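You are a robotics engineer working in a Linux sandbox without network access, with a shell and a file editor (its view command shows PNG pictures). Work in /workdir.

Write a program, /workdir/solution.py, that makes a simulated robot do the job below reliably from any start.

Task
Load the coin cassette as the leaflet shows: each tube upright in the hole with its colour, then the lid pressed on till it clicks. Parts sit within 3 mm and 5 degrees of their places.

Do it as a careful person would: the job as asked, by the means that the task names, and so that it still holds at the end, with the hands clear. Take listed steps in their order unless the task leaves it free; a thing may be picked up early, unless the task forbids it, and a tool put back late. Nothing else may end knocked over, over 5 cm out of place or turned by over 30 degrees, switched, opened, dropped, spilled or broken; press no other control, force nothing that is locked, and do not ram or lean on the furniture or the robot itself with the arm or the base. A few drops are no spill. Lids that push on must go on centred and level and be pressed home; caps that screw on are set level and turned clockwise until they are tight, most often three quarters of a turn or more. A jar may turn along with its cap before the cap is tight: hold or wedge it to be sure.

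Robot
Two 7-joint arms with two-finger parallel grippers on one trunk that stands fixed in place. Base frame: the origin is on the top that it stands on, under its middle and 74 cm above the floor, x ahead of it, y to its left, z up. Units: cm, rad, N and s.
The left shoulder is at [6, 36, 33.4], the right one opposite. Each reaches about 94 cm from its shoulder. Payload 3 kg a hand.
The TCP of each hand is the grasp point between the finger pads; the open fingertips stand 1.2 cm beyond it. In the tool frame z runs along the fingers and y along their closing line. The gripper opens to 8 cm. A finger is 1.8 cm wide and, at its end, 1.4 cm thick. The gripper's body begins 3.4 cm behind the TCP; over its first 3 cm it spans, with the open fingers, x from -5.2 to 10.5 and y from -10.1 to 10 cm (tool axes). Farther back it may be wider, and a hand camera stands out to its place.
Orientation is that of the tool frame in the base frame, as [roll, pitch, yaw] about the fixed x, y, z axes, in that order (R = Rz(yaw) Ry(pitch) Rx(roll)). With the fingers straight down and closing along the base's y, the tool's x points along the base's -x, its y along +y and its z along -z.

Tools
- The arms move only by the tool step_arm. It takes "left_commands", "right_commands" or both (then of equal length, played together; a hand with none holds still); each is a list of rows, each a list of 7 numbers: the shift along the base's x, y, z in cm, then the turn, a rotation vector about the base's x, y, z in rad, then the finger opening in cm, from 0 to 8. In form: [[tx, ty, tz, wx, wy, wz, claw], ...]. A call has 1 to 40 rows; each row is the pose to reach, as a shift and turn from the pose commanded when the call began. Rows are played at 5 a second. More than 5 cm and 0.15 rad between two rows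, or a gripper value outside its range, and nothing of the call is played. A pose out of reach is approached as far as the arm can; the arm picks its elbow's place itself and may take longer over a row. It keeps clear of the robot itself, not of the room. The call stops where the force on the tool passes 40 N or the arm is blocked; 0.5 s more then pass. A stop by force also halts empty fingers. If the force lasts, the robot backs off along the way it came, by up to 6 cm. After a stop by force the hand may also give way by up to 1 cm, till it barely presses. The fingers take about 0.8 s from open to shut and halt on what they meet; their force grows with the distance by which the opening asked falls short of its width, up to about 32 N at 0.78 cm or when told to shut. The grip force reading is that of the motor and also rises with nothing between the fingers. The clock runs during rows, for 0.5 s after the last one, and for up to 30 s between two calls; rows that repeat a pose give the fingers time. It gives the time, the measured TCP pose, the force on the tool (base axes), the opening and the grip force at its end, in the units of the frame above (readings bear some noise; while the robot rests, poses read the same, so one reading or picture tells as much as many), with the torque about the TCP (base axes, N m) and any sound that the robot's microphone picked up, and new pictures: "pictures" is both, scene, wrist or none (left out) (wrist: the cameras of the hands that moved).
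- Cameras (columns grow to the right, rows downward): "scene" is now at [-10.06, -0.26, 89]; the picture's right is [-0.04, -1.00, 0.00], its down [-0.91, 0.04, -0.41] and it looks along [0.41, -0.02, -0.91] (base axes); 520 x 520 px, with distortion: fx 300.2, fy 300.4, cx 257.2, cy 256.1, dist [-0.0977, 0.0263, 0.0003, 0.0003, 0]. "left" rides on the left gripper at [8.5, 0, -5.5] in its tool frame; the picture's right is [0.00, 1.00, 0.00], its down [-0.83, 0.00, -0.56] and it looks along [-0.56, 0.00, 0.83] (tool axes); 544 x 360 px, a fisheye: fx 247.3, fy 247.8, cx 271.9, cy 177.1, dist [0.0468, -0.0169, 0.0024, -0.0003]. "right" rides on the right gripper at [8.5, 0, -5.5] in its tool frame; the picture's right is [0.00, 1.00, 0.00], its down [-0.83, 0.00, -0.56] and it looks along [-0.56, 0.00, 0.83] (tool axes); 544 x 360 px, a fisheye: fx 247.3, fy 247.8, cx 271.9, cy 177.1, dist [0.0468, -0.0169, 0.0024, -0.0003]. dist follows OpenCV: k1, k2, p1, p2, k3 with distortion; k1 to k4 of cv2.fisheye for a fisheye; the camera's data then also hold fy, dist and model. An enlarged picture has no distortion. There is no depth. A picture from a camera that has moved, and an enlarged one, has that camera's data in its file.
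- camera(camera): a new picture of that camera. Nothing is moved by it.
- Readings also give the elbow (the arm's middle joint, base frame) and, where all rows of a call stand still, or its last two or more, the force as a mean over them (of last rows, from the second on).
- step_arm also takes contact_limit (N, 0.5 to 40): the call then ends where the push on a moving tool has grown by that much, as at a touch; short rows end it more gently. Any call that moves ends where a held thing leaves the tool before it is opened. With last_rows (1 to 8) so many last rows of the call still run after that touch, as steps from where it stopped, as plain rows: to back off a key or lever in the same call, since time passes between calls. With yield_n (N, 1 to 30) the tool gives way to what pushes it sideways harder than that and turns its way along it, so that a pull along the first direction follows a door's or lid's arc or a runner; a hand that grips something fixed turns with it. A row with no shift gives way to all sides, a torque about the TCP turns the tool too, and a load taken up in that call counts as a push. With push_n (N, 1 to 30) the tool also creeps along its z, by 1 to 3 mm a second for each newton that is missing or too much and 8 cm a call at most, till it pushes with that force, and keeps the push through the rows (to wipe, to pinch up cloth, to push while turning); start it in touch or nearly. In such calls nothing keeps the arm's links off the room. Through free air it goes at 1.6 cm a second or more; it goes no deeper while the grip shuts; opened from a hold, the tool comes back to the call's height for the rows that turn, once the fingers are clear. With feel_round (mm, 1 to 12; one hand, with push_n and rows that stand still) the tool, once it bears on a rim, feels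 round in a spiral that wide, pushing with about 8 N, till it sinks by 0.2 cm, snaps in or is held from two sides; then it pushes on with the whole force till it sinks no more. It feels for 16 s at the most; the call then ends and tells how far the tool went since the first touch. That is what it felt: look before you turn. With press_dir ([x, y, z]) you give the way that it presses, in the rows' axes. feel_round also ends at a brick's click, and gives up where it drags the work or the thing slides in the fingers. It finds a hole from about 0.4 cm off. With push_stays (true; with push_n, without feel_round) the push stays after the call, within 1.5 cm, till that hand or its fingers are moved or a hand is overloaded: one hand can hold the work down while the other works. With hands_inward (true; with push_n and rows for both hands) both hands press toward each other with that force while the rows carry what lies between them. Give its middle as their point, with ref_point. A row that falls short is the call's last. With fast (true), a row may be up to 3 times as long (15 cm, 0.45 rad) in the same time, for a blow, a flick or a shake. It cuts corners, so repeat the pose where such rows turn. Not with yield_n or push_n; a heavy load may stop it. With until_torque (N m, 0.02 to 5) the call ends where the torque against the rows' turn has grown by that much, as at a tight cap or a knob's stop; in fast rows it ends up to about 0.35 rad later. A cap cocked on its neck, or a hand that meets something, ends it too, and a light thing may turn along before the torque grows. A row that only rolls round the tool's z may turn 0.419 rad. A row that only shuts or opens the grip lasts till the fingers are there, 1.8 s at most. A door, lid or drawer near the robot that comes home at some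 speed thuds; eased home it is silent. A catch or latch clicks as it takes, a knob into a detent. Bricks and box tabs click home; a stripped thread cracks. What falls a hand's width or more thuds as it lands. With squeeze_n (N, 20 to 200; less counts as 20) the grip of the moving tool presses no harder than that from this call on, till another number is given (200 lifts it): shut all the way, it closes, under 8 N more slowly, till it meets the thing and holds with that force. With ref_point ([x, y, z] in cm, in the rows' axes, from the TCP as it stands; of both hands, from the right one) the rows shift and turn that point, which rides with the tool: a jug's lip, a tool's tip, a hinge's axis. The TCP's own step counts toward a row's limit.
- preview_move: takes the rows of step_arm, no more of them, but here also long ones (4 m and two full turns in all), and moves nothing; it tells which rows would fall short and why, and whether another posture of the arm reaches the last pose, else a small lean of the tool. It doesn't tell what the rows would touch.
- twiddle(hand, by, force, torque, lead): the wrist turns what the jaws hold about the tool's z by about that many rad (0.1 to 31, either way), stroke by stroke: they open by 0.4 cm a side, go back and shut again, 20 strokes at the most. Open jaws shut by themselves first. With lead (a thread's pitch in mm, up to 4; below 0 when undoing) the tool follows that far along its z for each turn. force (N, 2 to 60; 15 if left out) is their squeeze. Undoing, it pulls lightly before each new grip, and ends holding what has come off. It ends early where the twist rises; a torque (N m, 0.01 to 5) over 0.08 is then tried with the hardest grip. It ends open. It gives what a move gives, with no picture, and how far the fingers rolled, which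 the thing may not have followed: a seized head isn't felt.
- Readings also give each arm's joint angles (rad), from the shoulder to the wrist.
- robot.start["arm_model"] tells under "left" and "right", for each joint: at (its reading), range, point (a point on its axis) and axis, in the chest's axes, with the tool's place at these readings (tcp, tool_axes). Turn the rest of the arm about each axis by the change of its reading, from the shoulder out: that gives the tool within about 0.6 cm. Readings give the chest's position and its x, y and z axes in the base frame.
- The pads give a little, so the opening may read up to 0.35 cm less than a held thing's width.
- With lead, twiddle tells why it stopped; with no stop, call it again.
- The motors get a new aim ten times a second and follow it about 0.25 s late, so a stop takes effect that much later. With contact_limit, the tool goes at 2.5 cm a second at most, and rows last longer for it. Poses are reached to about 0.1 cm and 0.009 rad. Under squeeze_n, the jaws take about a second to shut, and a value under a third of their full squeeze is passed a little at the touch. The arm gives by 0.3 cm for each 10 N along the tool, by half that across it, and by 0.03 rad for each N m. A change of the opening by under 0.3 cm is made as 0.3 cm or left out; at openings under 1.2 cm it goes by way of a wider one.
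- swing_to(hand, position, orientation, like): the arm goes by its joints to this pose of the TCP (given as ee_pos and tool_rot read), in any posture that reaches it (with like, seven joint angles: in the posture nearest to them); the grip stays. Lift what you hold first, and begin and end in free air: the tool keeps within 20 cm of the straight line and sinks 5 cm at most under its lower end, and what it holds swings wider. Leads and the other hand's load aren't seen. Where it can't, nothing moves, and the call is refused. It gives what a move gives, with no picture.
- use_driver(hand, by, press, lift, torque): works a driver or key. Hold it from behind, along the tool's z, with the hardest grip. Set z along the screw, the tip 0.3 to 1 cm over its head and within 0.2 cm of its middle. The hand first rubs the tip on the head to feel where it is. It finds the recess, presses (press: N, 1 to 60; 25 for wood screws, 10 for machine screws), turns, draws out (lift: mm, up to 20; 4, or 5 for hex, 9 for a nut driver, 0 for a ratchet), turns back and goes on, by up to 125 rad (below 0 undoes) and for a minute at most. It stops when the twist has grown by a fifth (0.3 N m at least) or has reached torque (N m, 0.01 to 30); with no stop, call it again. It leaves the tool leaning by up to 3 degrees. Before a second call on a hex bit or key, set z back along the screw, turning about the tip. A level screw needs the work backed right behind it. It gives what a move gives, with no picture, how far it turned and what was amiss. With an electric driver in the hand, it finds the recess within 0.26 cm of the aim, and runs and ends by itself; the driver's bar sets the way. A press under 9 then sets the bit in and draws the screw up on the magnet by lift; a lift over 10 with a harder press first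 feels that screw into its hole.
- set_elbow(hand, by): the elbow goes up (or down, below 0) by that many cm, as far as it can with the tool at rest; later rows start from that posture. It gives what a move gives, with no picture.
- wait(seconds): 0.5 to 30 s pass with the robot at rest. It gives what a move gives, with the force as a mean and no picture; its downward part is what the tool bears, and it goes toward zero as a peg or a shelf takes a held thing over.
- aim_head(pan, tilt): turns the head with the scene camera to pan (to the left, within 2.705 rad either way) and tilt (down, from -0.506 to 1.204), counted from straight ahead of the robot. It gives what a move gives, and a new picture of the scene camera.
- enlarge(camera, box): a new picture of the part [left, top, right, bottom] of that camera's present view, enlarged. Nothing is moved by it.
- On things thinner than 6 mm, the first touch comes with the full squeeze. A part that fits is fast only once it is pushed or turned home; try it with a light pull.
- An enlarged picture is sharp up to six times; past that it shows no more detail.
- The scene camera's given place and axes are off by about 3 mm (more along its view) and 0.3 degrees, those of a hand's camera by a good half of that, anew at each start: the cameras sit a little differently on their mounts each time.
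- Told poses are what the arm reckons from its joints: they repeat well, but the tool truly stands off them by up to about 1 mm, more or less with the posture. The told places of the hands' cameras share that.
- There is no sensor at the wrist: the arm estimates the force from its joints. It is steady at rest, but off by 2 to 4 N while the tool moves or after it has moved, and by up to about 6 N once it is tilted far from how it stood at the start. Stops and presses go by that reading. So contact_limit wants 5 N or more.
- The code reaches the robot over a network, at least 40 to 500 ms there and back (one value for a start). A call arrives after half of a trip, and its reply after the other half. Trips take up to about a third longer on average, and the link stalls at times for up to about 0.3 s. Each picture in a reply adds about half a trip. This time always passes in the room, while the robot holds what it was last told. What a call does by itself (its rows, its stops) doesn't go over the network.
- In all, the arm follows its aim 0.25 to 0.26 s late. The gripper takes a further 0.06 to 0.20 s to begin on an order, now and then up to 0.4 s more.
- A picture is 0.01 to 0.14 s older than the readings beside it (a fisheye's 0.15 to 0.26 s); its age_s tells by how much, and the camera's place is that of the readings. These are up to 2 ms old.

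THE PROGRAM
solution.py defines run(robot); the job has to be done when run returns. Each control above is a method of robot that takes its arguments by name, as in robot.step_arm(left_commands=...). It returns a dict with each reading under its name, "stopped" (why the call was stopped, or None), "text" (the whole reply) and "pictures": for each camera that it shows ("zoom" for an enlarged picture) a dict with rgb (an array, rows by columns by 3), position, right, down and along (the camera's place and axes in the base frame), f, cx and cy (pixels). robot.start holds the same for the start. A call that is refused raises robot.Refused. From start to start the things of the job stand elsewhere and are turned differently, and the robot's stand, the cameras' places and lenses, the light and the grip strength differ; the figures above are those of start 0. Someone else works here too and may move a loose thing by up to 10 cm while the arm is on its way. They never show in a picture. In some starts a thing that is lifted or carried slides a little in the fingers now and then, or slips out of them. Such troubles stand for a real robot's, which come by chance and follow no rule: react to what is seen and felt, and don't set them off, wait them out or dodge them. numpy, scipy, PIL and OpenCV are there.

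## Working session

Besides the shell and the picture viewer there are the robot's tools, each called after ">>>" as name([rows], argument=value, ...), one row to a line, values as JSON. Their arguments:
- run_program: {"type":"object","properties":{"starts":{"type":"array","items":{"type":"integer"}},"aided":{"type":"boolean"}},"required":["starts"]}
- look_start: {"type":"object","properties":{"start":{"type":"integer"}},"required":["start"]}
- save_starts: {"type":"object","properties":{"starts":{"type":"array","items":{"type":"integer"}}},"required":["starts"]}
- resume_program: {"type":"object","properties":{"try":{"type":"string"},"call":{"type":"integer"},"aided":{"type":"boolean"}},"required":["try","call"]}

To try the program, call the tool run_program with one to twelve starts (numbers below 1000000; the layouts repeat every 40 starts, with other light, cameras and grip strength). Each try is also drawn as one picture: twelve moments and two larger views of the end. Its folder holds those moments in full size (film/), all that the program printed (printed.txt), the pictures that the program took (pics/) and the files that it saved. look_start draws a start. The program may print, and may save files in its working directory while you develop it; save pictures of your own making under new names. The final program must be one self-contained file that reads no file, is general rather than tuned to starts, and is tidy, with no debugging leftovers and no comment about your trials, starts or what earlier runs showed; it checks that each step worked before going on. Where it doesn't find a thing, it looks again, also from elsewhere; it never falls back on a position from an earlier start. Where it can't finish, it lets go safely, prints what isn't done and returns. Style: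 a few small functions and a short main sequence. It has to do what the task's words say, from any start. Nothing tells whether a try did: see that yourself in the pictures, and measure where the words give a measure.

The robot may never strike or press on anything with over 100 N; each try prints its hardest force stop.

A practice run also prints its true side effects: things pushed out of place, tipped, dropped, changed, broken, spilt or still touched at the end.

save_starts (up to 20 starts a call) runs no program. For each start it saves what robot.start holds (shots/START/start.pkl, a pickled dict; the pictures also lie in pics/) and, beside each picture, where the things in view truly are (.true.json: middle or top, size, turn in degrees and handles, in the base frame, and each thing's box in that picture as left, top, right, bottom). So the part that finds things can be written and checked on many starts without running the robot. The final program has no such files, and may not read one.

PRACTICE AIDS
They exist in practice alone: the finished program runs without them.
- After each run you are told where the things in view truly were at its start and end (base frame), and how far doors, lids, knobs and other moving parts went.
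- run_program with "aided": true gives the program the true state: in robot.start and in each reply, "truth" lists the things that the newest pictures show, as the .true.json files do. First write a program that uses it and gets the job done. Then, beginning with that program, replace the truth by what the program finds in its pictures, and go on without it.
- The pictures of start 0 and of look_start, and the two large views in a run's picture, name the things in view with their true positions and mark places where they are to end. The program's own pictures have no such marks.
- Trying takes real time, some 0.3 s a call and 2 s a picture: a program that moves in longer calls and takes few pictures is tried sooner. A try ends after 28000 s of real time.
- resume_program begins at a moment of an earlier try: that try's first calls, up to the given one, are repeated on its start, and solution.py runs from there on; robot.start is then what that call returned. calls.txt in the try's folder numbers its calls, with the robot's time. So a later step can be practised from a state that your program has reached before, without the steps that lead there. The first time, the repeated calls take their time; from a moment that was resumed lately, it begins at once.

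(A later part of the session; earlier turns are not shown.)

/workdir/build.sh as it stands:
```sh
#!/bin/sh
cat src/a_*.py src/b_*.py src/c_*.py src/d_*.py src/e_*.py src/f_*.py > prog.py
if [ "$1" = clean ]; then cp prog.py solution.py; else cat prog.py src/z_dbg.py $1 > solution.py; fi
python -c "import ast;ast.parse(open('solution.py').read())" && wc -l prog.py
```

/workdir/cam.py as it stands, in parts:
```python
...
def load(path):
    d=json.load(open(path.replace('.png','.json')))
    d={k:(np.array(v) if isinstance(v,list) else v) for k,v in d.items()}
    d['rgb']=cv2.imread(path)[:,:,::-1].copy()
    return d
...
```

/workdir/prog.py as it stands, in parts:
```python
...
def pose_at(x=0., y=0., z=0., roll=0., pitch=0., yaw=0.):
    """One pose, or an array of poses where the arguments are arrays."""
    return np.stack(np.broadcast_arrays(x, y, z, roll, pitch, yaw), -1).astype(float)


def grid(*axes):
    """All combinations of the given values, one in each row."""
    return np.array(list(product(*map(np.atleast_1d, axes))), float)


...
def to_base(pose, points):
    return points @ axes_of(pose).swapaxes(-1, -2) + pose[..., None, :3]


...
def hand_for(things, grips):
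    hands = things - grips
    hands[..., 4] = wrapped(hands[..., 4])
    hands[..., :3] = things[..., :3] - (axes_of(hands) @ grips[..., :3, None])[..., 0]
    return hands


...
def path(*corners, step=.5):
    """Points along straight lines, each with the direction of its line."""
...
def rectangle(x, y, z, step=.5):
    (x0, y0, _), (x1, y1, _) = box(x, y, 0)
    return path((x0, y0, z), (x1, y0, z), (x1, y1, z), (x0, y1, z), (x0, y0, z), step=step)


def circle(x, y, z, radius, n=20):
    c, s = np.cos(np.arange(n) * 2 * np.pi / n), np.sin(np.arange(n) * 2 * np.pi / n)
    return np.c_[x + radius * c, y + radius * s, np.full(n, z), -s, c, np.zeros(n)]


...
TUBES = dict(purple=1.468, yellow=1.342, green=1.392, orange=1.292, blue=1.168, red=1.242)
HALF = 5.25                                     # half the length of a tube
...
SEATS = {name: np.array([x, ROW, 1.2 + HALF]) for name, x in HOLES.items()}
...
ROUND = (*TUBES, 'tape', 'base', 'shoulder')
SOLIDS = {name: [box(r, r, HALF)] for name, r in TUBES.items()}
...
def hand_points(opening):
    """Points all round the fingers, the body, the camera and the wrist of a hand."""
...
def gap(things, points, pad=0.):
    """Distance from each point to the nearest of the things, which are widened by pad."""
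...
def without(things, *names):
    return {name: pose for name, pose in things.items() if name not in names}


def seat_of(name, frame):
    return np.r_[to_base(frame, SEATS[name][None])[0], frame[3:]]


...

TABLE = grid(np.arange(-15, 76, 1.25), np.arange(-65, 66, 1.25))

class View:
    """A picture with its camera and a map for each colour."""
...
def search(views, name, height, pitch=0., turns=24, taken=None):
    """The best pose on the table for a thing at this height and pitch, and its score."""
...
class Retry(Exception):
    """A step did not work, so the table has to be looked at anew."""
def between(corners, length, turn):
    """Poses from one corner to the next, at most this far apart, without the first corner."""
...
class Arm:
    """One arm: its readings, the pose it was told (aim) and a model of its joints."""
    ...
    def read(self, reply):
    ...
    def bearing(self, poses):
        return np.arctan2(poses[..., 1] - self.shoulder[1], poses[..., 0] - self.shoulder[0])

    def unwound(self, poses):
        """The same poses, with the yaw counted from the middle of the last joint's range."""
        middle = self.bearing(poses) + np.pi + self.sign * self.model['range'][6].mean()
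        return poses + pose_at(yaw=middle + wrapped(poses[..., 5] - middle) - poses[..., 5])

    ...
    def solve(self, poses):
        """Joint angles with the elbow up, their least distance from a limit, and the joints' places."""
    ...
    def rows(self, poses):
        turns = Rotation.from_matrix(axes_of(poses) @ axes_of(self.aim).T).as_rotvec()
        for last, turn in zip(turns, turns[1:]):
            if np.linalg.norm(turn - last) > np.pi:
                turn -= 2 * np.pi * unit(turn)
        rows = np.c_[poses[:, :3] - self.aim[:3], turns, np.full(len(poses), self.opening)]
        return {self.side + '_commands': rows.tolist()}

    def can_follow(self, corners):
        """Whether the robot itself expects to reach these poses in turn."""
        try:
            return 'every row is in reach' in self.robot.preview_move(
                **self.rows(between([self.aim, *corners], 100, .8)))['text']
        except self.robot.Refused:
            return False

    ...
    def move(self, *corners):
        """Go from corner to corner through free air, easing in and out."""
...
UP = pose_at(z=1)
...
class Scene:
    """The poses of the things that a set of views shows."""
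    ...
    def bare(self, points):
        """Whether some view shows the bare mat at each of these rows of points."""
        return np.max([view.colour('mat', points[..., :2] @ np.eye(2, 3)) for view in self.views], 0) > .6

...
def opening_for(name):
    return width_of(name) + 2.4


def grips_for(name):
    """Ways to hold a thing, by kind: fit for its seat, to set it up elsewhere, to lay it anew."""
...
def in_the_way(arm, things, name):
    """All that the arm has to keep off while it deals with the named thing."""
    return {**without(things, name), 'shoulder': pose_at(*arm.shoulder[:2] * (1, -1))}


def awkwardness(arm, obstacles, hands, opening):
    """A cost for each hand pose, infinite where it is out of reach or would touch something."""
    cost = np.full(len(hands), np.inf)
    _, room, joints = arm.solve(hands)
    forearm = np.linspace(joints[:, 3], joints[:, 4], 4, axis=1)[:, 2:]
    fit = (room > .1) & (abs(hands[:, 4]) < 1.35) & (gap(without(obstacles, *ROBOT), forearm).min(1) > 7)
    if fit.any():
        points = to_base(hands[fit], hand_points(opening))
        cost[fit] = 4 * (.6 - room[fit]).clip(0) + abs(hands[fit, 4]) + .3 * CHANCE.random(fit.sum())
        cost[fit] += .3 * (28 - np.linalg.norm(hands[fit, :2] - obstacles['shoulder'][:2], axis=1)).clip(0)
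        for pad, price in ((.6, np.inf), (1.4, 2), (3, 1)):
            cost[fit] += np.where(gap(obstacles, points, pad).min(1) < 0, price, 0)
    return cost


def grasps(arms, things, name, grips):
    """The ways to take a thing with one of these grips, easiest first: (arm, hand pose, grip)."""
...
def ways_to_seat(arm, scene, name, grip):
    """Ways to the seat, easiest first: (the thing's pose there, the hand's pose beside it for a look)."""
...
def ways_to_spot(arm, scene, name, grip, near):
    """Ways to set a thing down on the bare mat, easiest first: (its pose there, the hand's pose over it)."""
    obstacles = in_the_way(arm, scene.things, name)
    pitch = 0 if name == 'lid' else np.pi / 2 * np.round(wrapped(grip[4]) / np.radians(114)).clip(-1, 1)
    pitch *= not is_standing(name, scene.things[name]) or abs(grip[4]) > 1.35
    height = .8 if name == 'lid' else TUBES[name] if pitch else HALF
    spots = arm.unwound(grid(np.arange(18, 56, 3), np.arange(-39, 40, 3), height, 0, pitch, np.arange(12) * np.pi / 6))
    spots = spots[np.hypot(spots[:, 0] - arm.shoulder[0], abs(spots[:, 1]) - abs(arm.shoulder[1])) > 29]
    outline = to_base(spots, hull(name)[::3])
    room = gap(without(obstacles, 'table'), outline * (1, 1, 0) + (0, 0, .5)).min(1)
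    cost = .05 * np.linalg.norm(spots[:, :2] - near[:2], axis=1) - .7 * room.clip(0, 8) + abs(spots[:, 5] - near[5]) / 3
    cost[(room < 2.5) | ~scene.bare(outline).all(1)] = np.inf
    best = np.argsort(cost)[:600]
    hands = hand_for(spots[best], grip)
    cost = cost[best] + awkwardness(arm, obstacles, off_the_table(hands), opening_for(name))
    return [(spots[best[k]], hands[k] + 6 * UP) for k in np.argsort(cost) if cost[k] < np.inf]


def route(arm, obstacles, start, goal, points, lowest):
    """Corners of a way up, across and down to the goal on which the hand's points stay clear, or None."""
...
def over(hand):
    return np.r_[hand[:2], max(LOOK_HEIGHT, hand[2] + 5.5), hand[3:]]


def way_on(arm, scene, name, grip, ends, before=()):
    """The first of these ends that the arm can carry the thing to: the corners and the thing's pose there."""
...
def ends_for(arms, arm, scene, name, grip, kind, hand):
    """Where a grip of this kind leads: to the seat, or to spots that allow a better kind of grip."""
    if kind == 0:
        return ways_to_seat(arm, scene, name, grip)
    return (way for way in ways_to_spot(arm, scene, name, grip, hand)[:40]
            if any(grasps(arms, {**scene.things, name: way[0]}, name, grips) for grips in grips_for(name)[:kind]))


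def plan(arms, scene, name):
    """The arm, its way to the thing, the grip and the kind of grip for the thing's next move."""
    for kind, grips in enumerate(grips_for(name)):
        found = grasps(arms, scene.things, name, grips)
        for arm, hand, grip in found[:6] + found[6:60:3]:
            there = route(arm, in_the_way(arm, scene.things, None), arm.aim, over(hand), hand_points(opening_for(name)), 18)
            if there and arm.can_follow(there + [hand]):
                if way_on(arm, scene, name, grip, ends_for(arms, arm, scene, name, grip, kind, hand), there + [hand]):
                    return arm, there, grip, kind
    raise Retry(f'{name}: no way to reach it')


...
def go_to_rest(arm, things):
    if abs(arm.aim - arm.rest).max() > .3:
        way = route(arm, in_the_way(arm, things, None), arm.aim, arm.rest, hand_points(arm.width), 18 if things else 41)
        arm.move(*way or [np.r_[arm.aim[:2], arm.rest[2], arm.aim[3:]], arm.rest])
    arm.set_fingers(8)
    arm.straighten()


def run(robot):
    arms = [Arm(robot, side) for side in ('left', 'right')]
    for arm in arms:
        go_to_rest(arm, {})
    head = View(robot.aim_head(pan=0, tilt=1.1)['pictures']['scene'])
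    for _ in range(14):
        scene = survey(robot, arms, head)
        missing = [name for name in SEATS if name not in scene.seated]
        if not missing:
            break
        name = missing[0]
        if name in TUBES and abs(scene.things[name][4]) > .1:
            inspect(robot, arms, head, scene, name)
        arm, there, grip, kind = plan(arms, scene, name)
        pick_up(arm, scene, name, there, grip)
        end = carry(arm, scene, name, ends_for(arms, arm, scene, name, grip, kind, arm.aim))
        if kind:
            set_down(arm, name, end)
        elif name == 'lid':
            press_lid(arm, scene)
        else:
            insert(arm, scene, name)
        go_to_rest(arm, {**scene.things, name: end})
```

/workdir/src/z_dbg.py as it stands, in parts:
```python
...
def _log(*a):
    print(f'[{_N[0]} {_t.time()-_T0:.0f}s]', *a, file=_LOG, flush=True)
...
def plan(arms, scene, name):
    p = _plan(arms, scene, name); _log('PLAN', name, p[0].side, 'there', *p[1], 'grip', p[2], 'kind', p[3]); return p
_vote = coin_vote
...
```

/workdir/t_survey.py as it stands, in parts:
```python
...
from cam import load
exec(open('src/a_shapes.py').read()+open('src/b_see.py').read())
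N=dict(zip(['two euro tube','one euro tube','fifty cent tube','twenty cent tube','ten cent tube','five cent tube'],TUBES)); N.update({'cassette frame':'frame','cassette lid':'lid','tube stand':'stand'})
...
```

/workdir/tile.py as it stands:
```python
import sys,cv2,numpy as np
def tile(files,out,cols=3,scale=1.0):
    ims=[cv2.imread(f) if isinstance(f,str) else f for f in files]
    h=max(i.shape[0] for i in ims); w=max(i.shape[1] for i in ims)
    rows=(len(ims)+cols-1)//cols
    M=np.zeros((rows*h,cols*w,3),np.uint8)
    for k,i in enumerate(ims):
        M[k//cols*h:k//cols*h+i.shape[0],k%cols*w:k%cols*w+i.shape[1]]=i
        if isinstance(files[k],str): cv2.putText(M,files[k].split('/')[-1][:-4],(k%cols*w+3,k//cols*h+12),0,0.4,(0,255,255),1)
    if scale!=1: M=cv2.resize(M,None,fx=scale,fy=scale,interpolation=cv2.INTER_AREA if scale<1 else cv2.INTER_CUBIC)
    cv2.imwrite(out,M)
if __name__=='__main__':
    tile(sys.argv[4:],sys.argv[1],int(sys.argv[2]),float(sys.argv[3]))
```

```bash
cd /workdir && cat > mkcache.py <<'E'
import glob,pickle,sys,os,re
from cam import load
exec(open('prog.py').read())
C=pickle.load(open('scenes.pkl','rb')) if os.path.exists('scenes.pkl') else {}
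G=grid(np.arange(-10,80.1,1),np.arange(-70,70.1,1))
for d in sys.argv[1:]:
    st=int(re.search(r'start(\d+)',d).group(1))%40
    f=sorted(glob.glob(d+'/views_*.pkl'))
    views=[View(p) for p in pickle.load(open(f[0],'rb'))] if f else [View(load(f'{d}/pics/{f}.png')) for f in('009_zoom','007_left','008_right')]
    sc=Scene(views); C[st]=(sc.things,sc.bare(G[None])[0].reshape(91,141))
pickle.dump(C,open('scenes.pkl','wb'))
E
cat > t_plan.py <<'E'
import time,sys,pickle
exec(open('prog.py').read())
np.set_printoptions(precision=1,suppress=True,linewidth=200)
class R:
    Refused=Exception
    def preview_move(s,**k): assert len(list(k.values())[0])<=40; return dict(text='every row is in reach')
C=pickle.load(open('scenes.pkl','rb'))
def setup(st,flip=False):
    r=R(); r.start=pickle.load(open(f'shots/{st}/start.pkl','rb')); arms=[Arm(r,s) for s in('left','right')]
    for a in arms: a.aim=a.rest
    sc=Scene.__new__(Scene); sc.things={k:v.copy() for k,v in C[st][0].items()}; sc.seated=[]
    sc.bare=lambda p: C[st][1][(p[...,0]+10).round().astype(int).clip(0,90),(p[...,1]+70).round().astype(int).clip(0,140)] | (gap({k:v for k,v in C[st][0].items() if k in SEATS},p*(1,1,0)+(0,0,.5))<2)
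    if flip:
        for n in TUBES:
            if abs(sc.things[n][4])>.1: sc.things[n]=sc.things[n]-pose_at(pitch=np.pi)
    return arms,sc
def simulate(st,flip=False):
    arms,sc=setup(st,flip); s=f'{st}{"f"*flip}: '; T=time.time()
    for n in SEATS:
        for it in range(6):
            try:
                m,a,there,grip,kind=plan(arms,sc,n)
                hand=hand_for(np.r_[sc.things[m][:3],there[-1][3:]+grip[3:]],grip)
                w=way_on(a,sc,m,grip,ends_for(arms,a,sc,m,grip,kind,hand),there+[hand])
                s+=f"{m[0]}{a.side[0].upper()}z{max(p[2] for p in w[0]):.0f}"+(f"(k{kind} g{np.degrees(grip[4]):.0f} {sc.things[m][:2]}->{w[1][:2]})" if kind else '')+' '
                sc.things[m]=w[1]
                if not kind: sc.seated.append(m); break
            except Exception as e: s+=f'**{n} FAIL {sc.things[n][:2]} {e!r:.30} '; sc.things[n]=seat_of(n,sc.things['frame']); sc.seated.append(n); break
        else: s+='**LOOP '
    print(s,f'{time.time()-T:.0f}s',flush=True)
if __name__=='__main__':
    for st in map(int,sys.argv[1:]) if sys.argv[1:] else sorted(C):
        simulate(st)
        if any(abs(C[st][0][n][4])>.1 for n in TUBES if n in C[st][0]): simulate(st,True)
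E
python - <<'E'
def sub(f,a,b):
    s=open(f).read(); assert s.count(a)==1,(f,a,s.count(a)); open(f,'w').write(s.replace(a,b))
P='src/e_plan.py'
s=open(P).read(); i=s.index('def plan(')
open(P,'w').write(s[:i]+'''def plan(arms, scene, wanted):
    """The next move for the wanted thing, or for one in its way: the thing, arm, way there, grip and its kind."""
    def distance(name):
        return np.linalg.norm((scene.things[name] - scene.things[wanted])[:2])

    loose = [name for name in SEATS if name in scene.things and name not in scene.seated and distance(name) < 20]
    for name in sorted(loose, key=distance):
        for kind, grips in list(enumerate(grips_for(name)))[name != wanted:]:
            found = grasps(arms, scene.things, name, grips)
            for arm, hand, grip in found[:6] + found[6:60:3]:
                obstacles = in_the_way(arm, scene.things, None)
                there = route(arm, obstacles, arm.aim, over(hand), hand_points(opening_for(name)), 18)
                if there and arm.can_follow(there + [hand]):
                    if way_on(arm, scene, name, grip, ends_for(arms, arm, scene, name, grip, kind, hand), there + [hand]):
                        return name, arm, there, grip, kind
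    raise Retry(f'{wanted}: no way to reach it')
''')
sub(P,"4 * (.6 - room[fit]).clip(0)","5 * (.35 - room[fit]).clip(0)")
sub(P,"room.clip(0, 8)","room.clip(0, 10)")
sub('src/b_see.py',"np.arange(-15, 76, 1.25)","np.arange(1, 76, 1.25)")
sub('src/f_steps.py',"arm, there, grip, kind = plan","name, arm, there, grip, kind = plan")
sub('src/z_dbg.py',"_log('PLAN', name, p[0].side, 'there', *p[1], 'grip', p[2], 'kind', p[3])","_log('PLAN', p[0], p[1].side, 'there', *p[2], 'grip', p[3], 'kind', p[4])")
E
./build.sh; export OMP_NUM_THREADS=1 OPENBLAS_NUM_THREADS=1; python mkcache.py runs/009_start* runs/011_start6 runs/012_start23 runs/013_start*; (python t_plan.py 0 2 4 5 6 7 9 11 > /tmp/a.txt &  python t_plan.py 13 14 15 23 24 25 27 29 > /tmp/b.txt; wait); cat /tmp/a.txt /tmp/b.txt
```

```text
871 prog.py
0: pRz15 yRz15 gRz32(k1 g75 [ 12.  -25.1]->[ 39. -36.]) gLz15 oLz24 bLz15 rLz24 lLz20  7s
2: pRz24 yRz15 gRz24 oRz15 bLz15 rRz15 lLz20  5s
4: pRz15 rLz15(k1 g0 [43.4 20.9]->[51. 39.]) oLz15(k1 g0 [40.5 16.6]->[39. 39.]) yLz9(k2 g-90 [51.2 12.8]->[54. 21.]) yLz14(k1 g-55 [54. 21.]->[54. 18.]) yLz24 gRz24 oLz24 bLz24 rLz24 lLz9(k1 g-15 [12.9 -4.1]->[18. -3.]) lLz20  19s
4f: pRz15 rLz15(k1 g0 [43.4 20.9]->[54. 36.]) oLz15(k1 g0 [40.5 16.6]->[42. 39.]) yLz9(k2 g90 [51.2 12.8]->[54. 18.]) yLz15(k1 g-55 [54. 18.]->[54. 18.]) yLz24 gRz24 oLz24 bLz24 rLz24 lLz9(k1 g-15 [12.9 -4.1]->[18. -3.]) lLz20  18s
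5: pRz41(k1 g55 [  0.8 -15.8]->[45. 15.]) pLz14(k1 g0 [45. 15.]->[45. 15.]) pLz14(k1 g0 [45. 15.]->[45. 15.]) pLz14(k1 g0 [45. 15.]->[42. 15.]) pLz14(k1 g0 [42. 15.]->[42. 15.]) pLz14(k1 g0 [42. 15.]->[45. 18.]) **LOOP yRz14(k1 g0 [28.  17.5]->[30. 15.]) yRz14(k1 g0 [30. 15.]->[30. 15.]) yRz14(k1 g0 [30. 15.]->[30. 15.]) yRz14(k1 g0 [30. 15.]->[30. 15.]) yRz14(k1 g0 [30. 15.]->[30. 15.]) yRz14(k1 g0 [30. 15.]->[30. 15.]) **LOOP gLz15 oRz24(k1 g0 [10.5  7. ]->[36. 27.]) oLz14(k1 g-30 [36. 27.]->[36. 27.]) oLz14(k1 g-30 [36. 27.]->[36. 27.]) oLz14(k1 g30 [36. 27.]->[36. 27.]) oLz14(k1 g30 [36. 27.]->[36. 30.]) oLz14(k1 g30 [36. 30.]->[36. 33.]) **LOOP bRz32(k1 g75 [ 22.2 -33.9]->[51. 27.]) bLz21 rRz22 lLz18(k1 g-15 [ 10. -13.]->[48. 33.]) lLz21  301s
6: pRz14(k1 g-65 [ 21.8 -35.8]->[ 36. -39.]) pLz15 yRz15 gRz14(k1 g75 [ 16.6 -45.4]->[ 36. -39.]) gLz15 oRz15 bRz18 rRz15 lLz20  3s
7: pRz18(k1 g75 [ 19.5 -32.7]->[54. 18.]) pLz24 yLz15 gRz18(k1 g0 [ 42.2 -37.6]->[51. 21.]) gLz15 oLz15 bRz24(k1 g40 [ 32.2 -34.8]->[51. 24.]) bLz14(k1 g0 [51. 24.]->[51. 21.]) bLz14(k1 g0 [51. 21.]->[51. 21.]) bLz14(k1 g0 [51. 21.]->[51. 21.]) bLz14(k1 g0 [51. 21.]->[51. 21.]) bLz14(k1 g0 [51. 21.]->[51. 21.]) **LOOP rLz15(k1 g15 [35.5 17.1]->[48. 33.]) rLz14(k1 g0 [48. 33.]->[48. 33.]) rLz14(k1 g0 [48. 33.]->[48. 33.]) rLz14(k1 g0 [48. 33.]->[48. 33.]) rLz14(k1 g0 [48. 33.]->[48. 33.]) rLz14(k1 g0 [48. 33.]->[48. 33.]) **LOOP lLz9(k1 g30 [24.  11.9]->[21.  9.]) lRz9(k1 g0 [21.  9.]->[21.  9.]) lRz9(k1 g0 [21.  9.]->[21.  9.]) lRz9(k1 g0 [21.  9.]->[21.  9.]) lRz9(k1 g0 [21.  9.]->[21.  9.]) lRz9(k1 g0 [21.  9.]->[21.  9.]) **LOOP  53s
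9: gRz14(k1 g-55 [ 26.  -23.5]->[24. 12.]) pRz14(k1 g75 [ 18. -28.]->[ 30. -18.]) pLz15 yLz15(k1 g50 [24.5 30.9]->[51. 39.]) yLz24 gRz15 oRz15 bRz24 rRz15 lRz20  7s
11: pLz15 yRz15 gRz24 oRz15 bLz15 rRz15 lLz20  2s
13: pRz9(k2 g90 [ 43.7 -30.4]->[ 51. -39.]) pRz9(k2 g90 [ 51. -39.]->[ 51. -39.]) pRz9(k2 g90 [ 51. -39.]->[ 51. -39.]) pRz9(k2 g90 [ 51. -39.]->[ 51. -39.]) pRz9(k2 g90 [ 51. -39.]->[ 51. -39.]) pRz9(k2 g90 [ 51. -39.]->[ 51. -39.]) **LOOP yRz15 gRz18(k1 g75 [ 10.2 -24.3]->[18.  6.]) gRz15 oRz18 bLz15 rRz18 lLz20  21s
13f: pRz18(k2 g-90 [ 43.7 -30.4]->[21.  6.]) pLz9(k2 g75 [21.  6.]->[21.  6.]) pLz9(k2 g-75 [21.  6.]->[21.  6.]) pRz9(k2 g-90 [21.  6.]->[21.  6.]) pLz9(k2 g75 [21.  6.]->[21.  6.]) pLz9(k2 g-75 [21.  6.]->[24.  6.]) **LOOP yRz15 gRz18(k1 g75 [ 10.2 -24.3]->[ 51. -39.]) gRz24 oRz18 bLz15 rRz18 lLz20  61s
14: pLz9(k2 g90 [ 26. -21.]->[ 36. -36.]) pRz9(k2 g120 [ 36. -36.]->[ 36. -36.]) pRz9(k2 g120 [ 36. -36.]->[ 36. -36.]) pRz9(k2 g120 [ 36. -36.]->[ 36. -36.]) pRz9(k2 g120 [ 36. -36.]->[ 36. -36.]) pRz9(k2 g120 [ 36. -36.]->[ 36. -36.]) **LOOP yLz24 gLz14(k1 g-15 [12.7 -2.1]->[18.  0.]) gLz15 oRz15 bRz24 rRz15 lRz24(k1 g0 [15. 16.]->[18.  3.]) lRz20  30s
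14f: pLz9(k2 g90 [ 26. -21.]->[ 36. -36.]) pRz14(k1 g-55 [ 36. -36.]->[ 39. -36.]) pLz15 yLz24 gLz14(k1 g-15 [12.7 -2.1]->[18.  0.]) gRz15 oRz15 bRz24 rRz15 lRz24(k1 g0 [15. 16.]->[18.  3.]) lRz20  25s
15: pRz15 yRz15 gRz14(k1 g40 [ 26.5 -51.1]->[ 36. -39.]) gLz24 oRz15 bRz15(k1 g75 [ 20.6 -31.8]->[ 36. -36.]) bLz24 rRz21 lLz20  6s
23: pRz15(k1 g75 [ 24.7 -35.1]->[ 30. -18.]) pLz15 yLz15 gRz24(k1 g75 [ 19.  -38.8]->[42. 36.]) gLz15 oRz15 bLz15 rRz22 lLz20  9s
24: pRz21 rRz15(k1 g0 [22.5  6.9]->[33. 24.]) oRz15(k1 g0 [22.9  2.5]->[45. 18.]) **yellow FAIL [ 8.1 11.5] Retry('yellow: no way to reach gRz15 oLz24 bLz15 rRz24 lLz20  8s
24f: pRz21 rRz15(k1 g0 [22.5  6.9]->[36. 18.]) oRz15(k1 g0 [22.9  2.5]->[36. 30.]) **yellow FAIL [ 8.1 11.5] Retry('yellow: no way to reach gRz15 oRz15 bLz15 rRz24 lLz20  7s
25: pRz18 yLz14(k1 g75 [18.2 26.6]->[33. 24.]) yRz15 bLz15(k1 g0 [ 33.3 -26.8]->[ 48. -33.]) **green FAIL [ 27.3 -44.5] Retry('green: no way to reach  oRz15 bRz15 rRz15 lRz18(k1 g30 [ 20.7 -21.8]->[45. 30.]) lLz20  55s
25f: pRz18 yLz14(k1 g65 [18.2 26.6]->[33. 24.]) yRz15 bLz15(k1 g0 [ 33.3 -26.8]->[ 48. -33.]) **green FAIL [ 27.3 -44.5] Retry('green: no way to reach  oRz15 bRz18 rRz15 lRz24(k1 g30 [ 20.7 -21.8]->[51. 30.]) lLz20  43s
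27: pLz15 yRz15 gRz32(k1 g75 [ 19.8 -44.8]->[39. 30.]) gRz24 oLz15 bLz18 rLz15 lLz20  11s
29: pRz18(k1 g65 [ 12.3 -22.2]->[51. 21.]) pLz24 yRz24 gRz14(k1 g-30 [ 38.6 -39.6]->[ 39. -39.]) gRz24 oLz24 bRz14(k1 g75 [ 17.7 -34.9]->[ 36. -39.]) bLz15 rLz24 lLz20  12s
```

```bash
cd /workdir && cat > top.py <<'E'
import sys,pickle
from tile import tile
exec(open('prog.py').read())
COL=dict(purple=(200,0,150),yellow=(0,220,220),green=(0,160,0),orange=(0,130,255),blue=(255,80,0),red=(0,0,255))
def top(things,bare=None,title='',extra=()):
    S=4; im=np.full((90*S,140*S,3),255,np.uint8)
    if bare is not None: im[cv2.resize(np.uint8(bare[::-1,::-1]),(140*S,90*S),interpolation=0)>0]=(215,240,215)
    def px(p): return np.int32(np.c_[(70-p[:,1])*S,(80-p[:,0])*S])
    for n,p in things.items():
        k=n.split()[0]
        if k in('table',): continue
        for lo,hi in SOLIDS[k]:
            pts=np.vstack([circle(0,0,z,hi[0])[:,:3] for z in(lo[2],hi[2])]) if k in ROUND else grid(*zip(lo,hi))
            cv2.polylines(im,[cv2.convexHull(px(to_base(p,pts)))],True,COL.get(n,(60,60,60)),1)
        if k in TUBES: cv2.circle(im,tuple(map(int,px(to_base(p,np.array([[0,0,HALF]])))[0])),4,COL[n],-1)
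        if k=='frame': cv2.circle(im,tuple(map(int,px(seat_of('purple',p)[None])[0])),3,COL['purple'],1)
    for e in extra:
        for u in px(e): cv2.circle(im,tuple(map(int,u)),1,(0,0,0),-1)
    cv2.putText(im,title,(4,16),0,.6,(0,0,0)); cv2.rectangle(im,(0,0),(140*S-1,90*S-1),0); return im
if __name__=='__main__':
    C=pickle.load(open('scenes.pkl','rb'))
    tile([top(*C[int(s)],s) for s in sys.argv[1:]],'v/a.png',3)
E
python top.py 4 5 7 13 14 24 25 9 29
```

```text
(no output)
```

View /workdir/v/a.png

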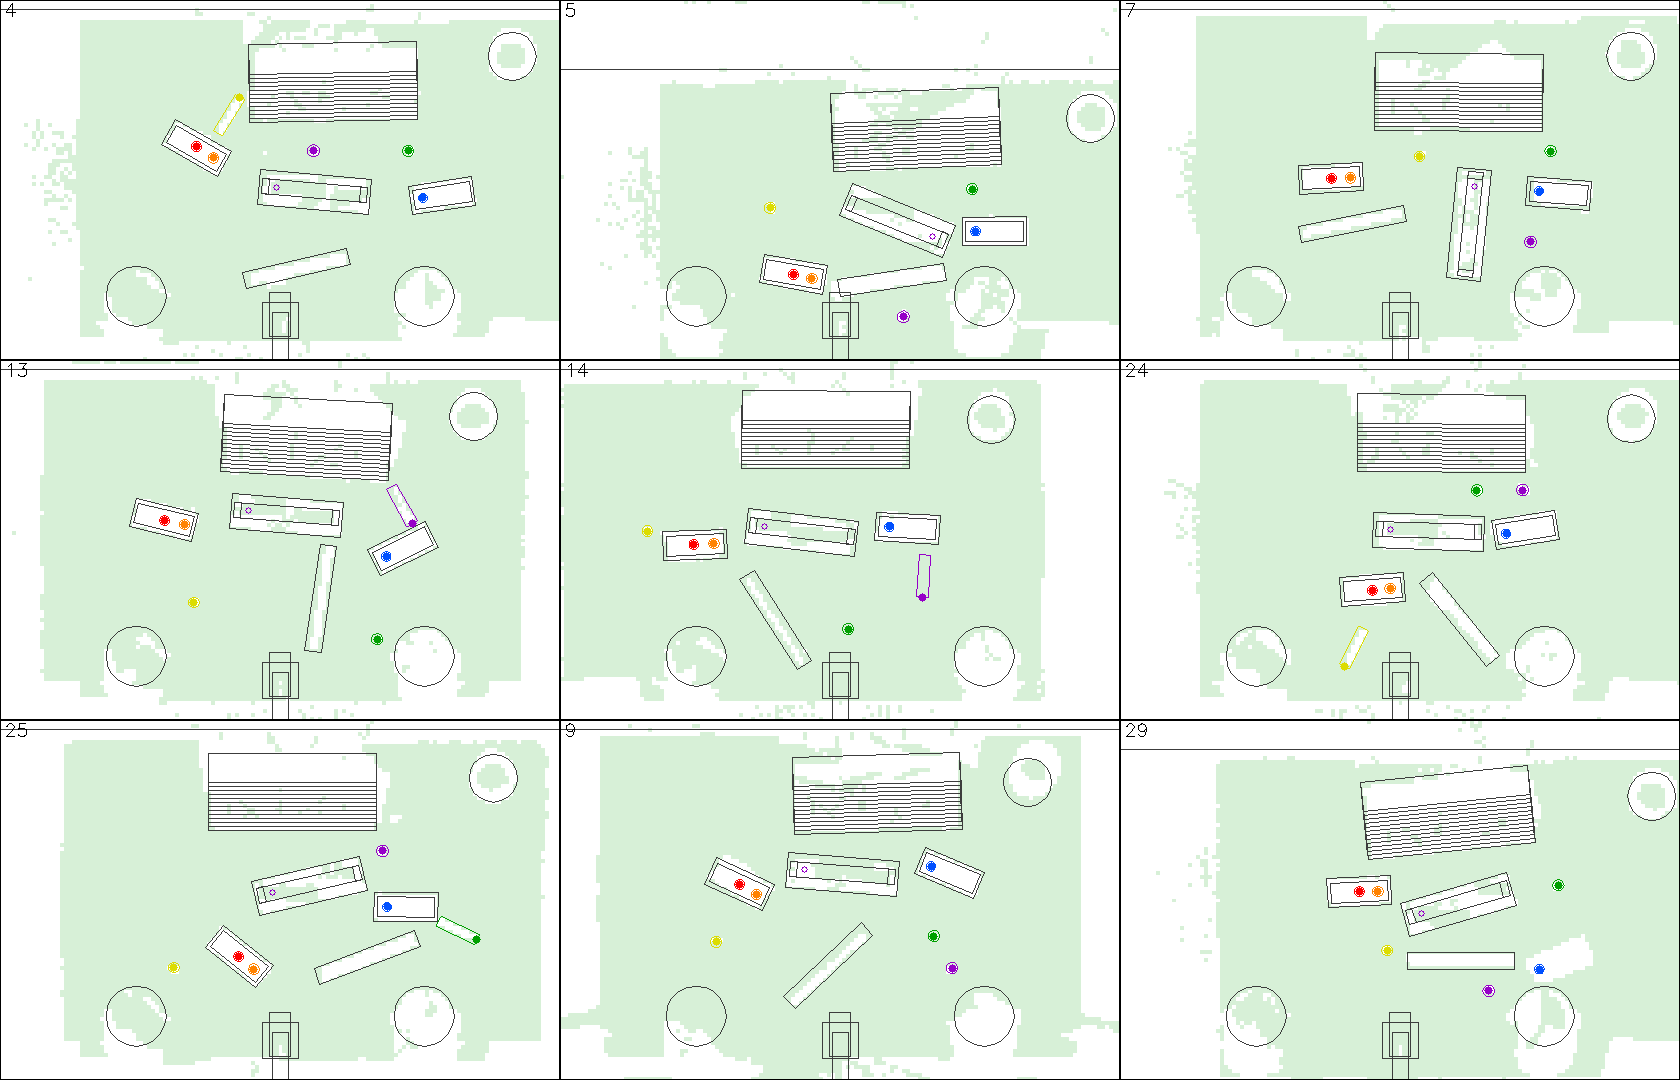

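```bash
cd /workdir && sed -i 's/np.arange(1, 76, 1.25)/np.arange(-4, 76, 1.25)/' src/b_see.py && cat > src/x_post.py <<'E'


def run(robot):
    arms = [Arm(robot, side) for side in ('left', 'right')]
    for arm in arms:
        go_to_rest(arm, {})
    for pan in (1.7, -1.7):
        robot.aim_head(pan=pan, tilt=.6)
    arm, idle = arms
    for park in ((30, -66), (6, -82), (-12, -80)):
        idle.move(idle.unwound(pose_at(*park, 42, 0, .15, -np.pi / 2 + idle.bearing(np.array(park)) - idle.bearing(idle.rest))))
        _log('park', park, idle.angles)
        for b in (0, 30, 60, 90):
            s = f'b{b}: '
            for dy in (0, 90, 180):
                lo, hi = 10, 34
                while hi - lo > 1.6:
                    r = (lo + hi) / 2
                    p = arm.unwound(pose_at(6 + r * np.cos(np.radians(b)), -36 + r * np.sin(np.radians(b)), 9.5, 0, 0, np.radians(b + dy)))
                    mid = p.copy(); mid[:3] = (40, -10, 20)
                    t = robot.preview_move(**arm.rows(between([arm.aim, mid, p + 6 * UP, p], 100, .8)))['text']
                    if 'every row' in t: hi = r
                    else: lo = r; why = t[t.index('(row'):][7:40]
                s += f'dy{dy}: r{hi:.0f} ({why}) '
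            _log(s)
E
./build.sh src/x_post.py
```

```text
871 prog.py
```

>>> run_program(starts=[5,7])

```text
start 5: the program ran to its end; ended at 62 s after 156 calls; force stops 0; side effects: none; picture: runs/015_start5/film.png
truly, at the start (base frame, cm): cassette frame middle [25.2, -14.5, 6.4], turned 68.0 degrees; two euro tube middle [1.1, -16.0, 5.3], turned -53.0 degrees; one euro tube middle [28.1, 17.2, 5.3], turned 91.0 degrees; fifty cent tube middle [33.0, -33.3, 5.3], turned 180.0 degrees; twenty cent tube middle [10.8, 6.9, 6.0], turned -71.0 degrees; ten cent tube middle [22.4, -34.2, 6.0], turned -99.0 degrees; five cent tube middle [11.6, 11.7, 6.0], turned -82.0 degrees; cassette lid middle [10.3, -13.0, 0.8], turned -82.0 degrees; leaflet middle [47.5, -19.4, 13.3], turned -88.0 degrees
truly, at the end (base frame, cm): cassette frame middle [25.2, -14.5, 6.4], turned 68.0 degrees; two euro tube middle [1.1, -16.0, 5.3], turned -53.0 degrees; one euro tube middle [28.1, 17.2, 5.3], turned 91.0 degrees; fifty cent tube middle [33.0, -33.3, 5.3], turned 180.0 degrees; twenty cent tube middle [10.8, 6.9, 6.0], turned -71.0 degrees; ten cent tube middle [22.4, -34.2, 6.0], turned -99.0 degrees; five cent tube middle [11.6, 11.7, 6.0], turned -82.0 degrees; cassette lid middle [10.3, -13.0, 0.8], turned -82.0 degrees

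start 7: the program ran to its end; ended at 56 s after 156 calls; force stops 0; side effects: none; picture: runs/015_start7/film.png
truly, at the start (base frame, cm): cassette frame middle [23.9, -17.6, 6.4], turned 174.0 degrees; two euro tube middle [19.4, -32.9, 5.3], turned 74.0 degrees; one euro tube middle [41.1, -5.3, 5.3], turned -164.0 degrees; fifty cent tube middle [41.9, -38.3, 5.3], turned -111.0 degrees; twenty cent tube middle [35.8, 12.1, 6.0], turned -58.0 degrees; ten cent tube middle [31.9, -35.3, 6.0], turned -104.0 degrees; five cent tube middle [35.5, 16.8, 6.0], turned -69.0 degrees; cassette lid middle [24.0, 11.6, 0.8], turned 101.0 degrees; leaflet middle [56.3, -14.8, 13.3], turned -91.0 degrees; tube stand middle [35.5, 16.8, 1.4], turned -86.0 degrees; tube stand middle [31.5, -40.1, 1.4], turned -95.0 degrees
truly, at the end (base frame, cm): cassette frame middle [23.9, -17.6, 6.4], turned 174.0 degrees; two euro tube middle [19.4, -32.9, 5.3], turned 74.0 degrees; one euro tube middle [41.1, -5.3, 5.3], turned -164.0 degrees; fifty cent tube middle [41.9, -38.3, 5.3], turned -111.0 degrees; twenty cent tube middle [35.8, 12.1, 6.0], turned -58.0 degrees; ten cent tube middle [31.9, -35.3, 6.0], turned -104.0 degrees; five cent tube middle [35.5, 16.8, 6.0], turned -69.0 degrees; cassette lid middle [24.0, 11.6, 0.8], turned 101.0 degrees
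```

```bash
cd /workdir && cat runs/015_start5/log.txt | cut -c1-900; ls runs/015_start5/pics; python tile.py v/a.png 4 .8 runs/015_start5/pics/*[1-9]_scene.png runs/015_start5/pics/*10_scene.png runs/015_start7/pics/*[1-9]_scene.png 2>/dev/null || python tile.py v/a.png 4 .8 $(ls runs/015_start[57]/pics/*_scene.png | grep -v 000_)
```

```text
[0 17s] park (30, -66) [-0.88 -0.47 -0.04  2.3   0.07  1.44 -2.51]
[0 22s] b0: dy0: r26 ( the arm would meet the other arm) dy90: r26 ( the arm would meet the other arm) dy180: r26 ( the arm would meet the other arm) 
[0 27s] b30: dy0: r20 ( the arm would meet the other arm) dy90: r20 ( the arm would meet the other arm) dy180: r20 ( the arm would meet the other arm) 
[0 31s] b60: dy0: r20 ( the arm would meet the other arm) dy90: r22 ( the arm would meet the robot's b) dy180: r26 ( joint 1 at its end (1 is at the ) 
[0 35s] b90: dy0: r18 ( the arm would meet the other arm) dy90: r20 ( the arm would meet the robot's b) dy180: r20 ( the arm would meet the robot's b) 
[0 37s] park (6, -82) [-1.16 -0.26 -0.41  2.09 -0.01  1.41 -2.44]
[0 42s] b0: dy0: r28 ( the arm would meet the other arm) dy90: r28 ( the arm would meet the other arm) dy180: r28 ( the arm would meet the other arm) 
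[0 47s] b30: dy0: r20 ( the arm would meet the other arm) dy90: r20 ( the arm would meet the other arm) dy180: r20 ( the arm would meet the other arm) 
[0 51s] b60: dy0: r18 ( the arm would meet the other arm) dy90: r22 ( the arm would meet the robot's b) dy180: r26 ( joint 1 at its end (1 is at the ) 
[0 56s] b90: dy0: r16 ( the arm would meet the robot's b) dy90: r20 ( the arm would meet the robot's b) dy180: r20 ( the arm would meet the robot's b) 
[0 57s] park (-12, -80) [-1.35 -0.24 -0.58  2.04 -0.03  1.41 -2.42]
[0 62s] b0: dy0: r28 ( the arm would meet the other arm) dy90: r28 ( the arm would meet the other arm) dy180: r28 ( the arm would meet the other arm) 
[0 67s] b30: dy0: r20 ( the arm would meet the other arm) dy90: r20 ( the arm would meet the other arm) dy180: r20 ( the arm would meet the other arm) 
[0 72s] b60: dy0: r16 ( the arm would meet the other arm) dy90: r22 ( the arm would meet the robot's b) dy180: r26 ( joint 1 at its end (1 is at the ) 
[0 76s] b90: dy0: r16 ( the arm would meet the robot's b) dy90: r20 ( the arm would meet the robot's b) dy180: r20 ( the arm would meet the robot's b) 
000_left.json
000_left.png
000_right.json
000_right.png
000_scene.json
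000_scene.png
012_scene.json
012_scene.png
013_scene.json
013_scene.png
```

View /workdir/v/a.png

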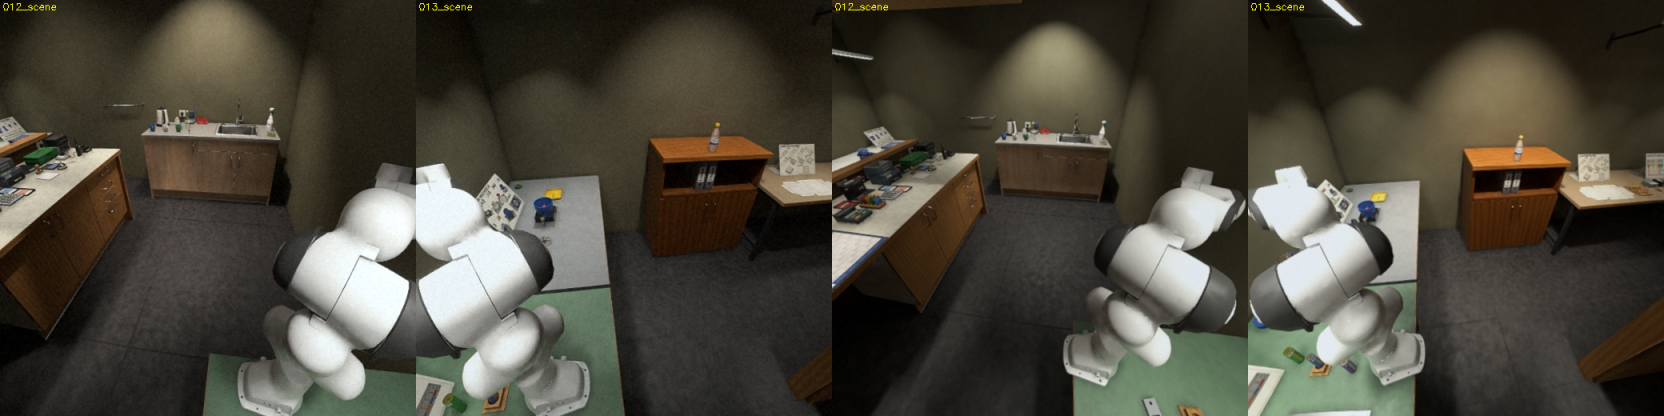

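```bash
cd /workdir
cat > t_why.py <<'E'
from t_plan import *
np.set_printoptions(precision=2,suppress=True,linewidth=200)
def blame(obst,pts,pad): return {k:round(float(g),1) for k in obst if (g:=gap({k:obst[k]},pts,pad).min())<0}
def why(st,n,flip=False,at=None,gone=()):
    arms,sc=setup(st,flip)
    for m in list(SEATS)[:list(SEATS).index(n)]: sc.things[m]=seat_of(m,sc.things['frame']); sc.seated.append(m)
    for m in gone: del sc.things[m]
    if at is not None: sc.things[n]=at
    print('==',st,n,sc.things[n])
    for k,g in enumerate(grips_for(n)):
        G=grasps(arms,sc.things,n,g); print('  kind',k,len(G))
        for a,h,gr in G[:3]:
            th=route(a,in_the_way(a,sc.things,None),a.rest,over(h),hand_points(opening_for(n)),18); ends=ways_to_spot(a,sc,n,gr,h) if k else ways_to_seat(a,sc,n,gr)
            print('     ',a.side,h,gr[[0,2,4]],bool(th),len(ends),bool(way_on(a,sc,n,gr,ends,[h])), '' if th else (a.solve(np.array([h,over(h),np.r_[h[:2],18,h[3:]],np.r_[h[:2],24,h[3:]]]))[1],blame(in_the_way(a,sc.things,None),to_base(np.r_[h[:2],18,h[3:]],hand_points(5)),.5)))
    for a in arms:
        for turn in (0,np.pi):
            h=hand_for(a.unwound(seat_of(n,sc.things['frame'])+pose_at(yaw=turn))[None],grips_for(n)[0][0])
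            an,room,_=a.solve(h); print('  seat',a.side,h[0],room,an[0],blame(without(in_the_way(a,sc.things,n),'frame'),to_base(h,hand_points(5.3)),.6))
if __name__=='__main__':
    why(5,'purple',at=pose_at(45,15,HALF)); why(7,'red'); why(7,'lid'); why(14,'purple'); why(24,'yellow',gone=('red','orange')); why(25,'green',gone=('blue',))
E
python t_why.py
```

```text
Still running in the background as job /tmp/bash_jobs.1000/daec18109464 (pid 3123).
```

```bash
kill -- -$(cat /tmp/bash_jobs.1000/daec18109464/pid); cat /tmp/bash_jobs.1000/daec18109464/stdout; cd /workdir; uptime; free -m
```

```text
 11:27:49 up  1:36,  0 users,  load average: 1.08, 1.00, 0.90
               total        used        free      shared  buff/cache   available
Mem:            3984         301        3684          13         219        3683
Swap:              0           0           0
```

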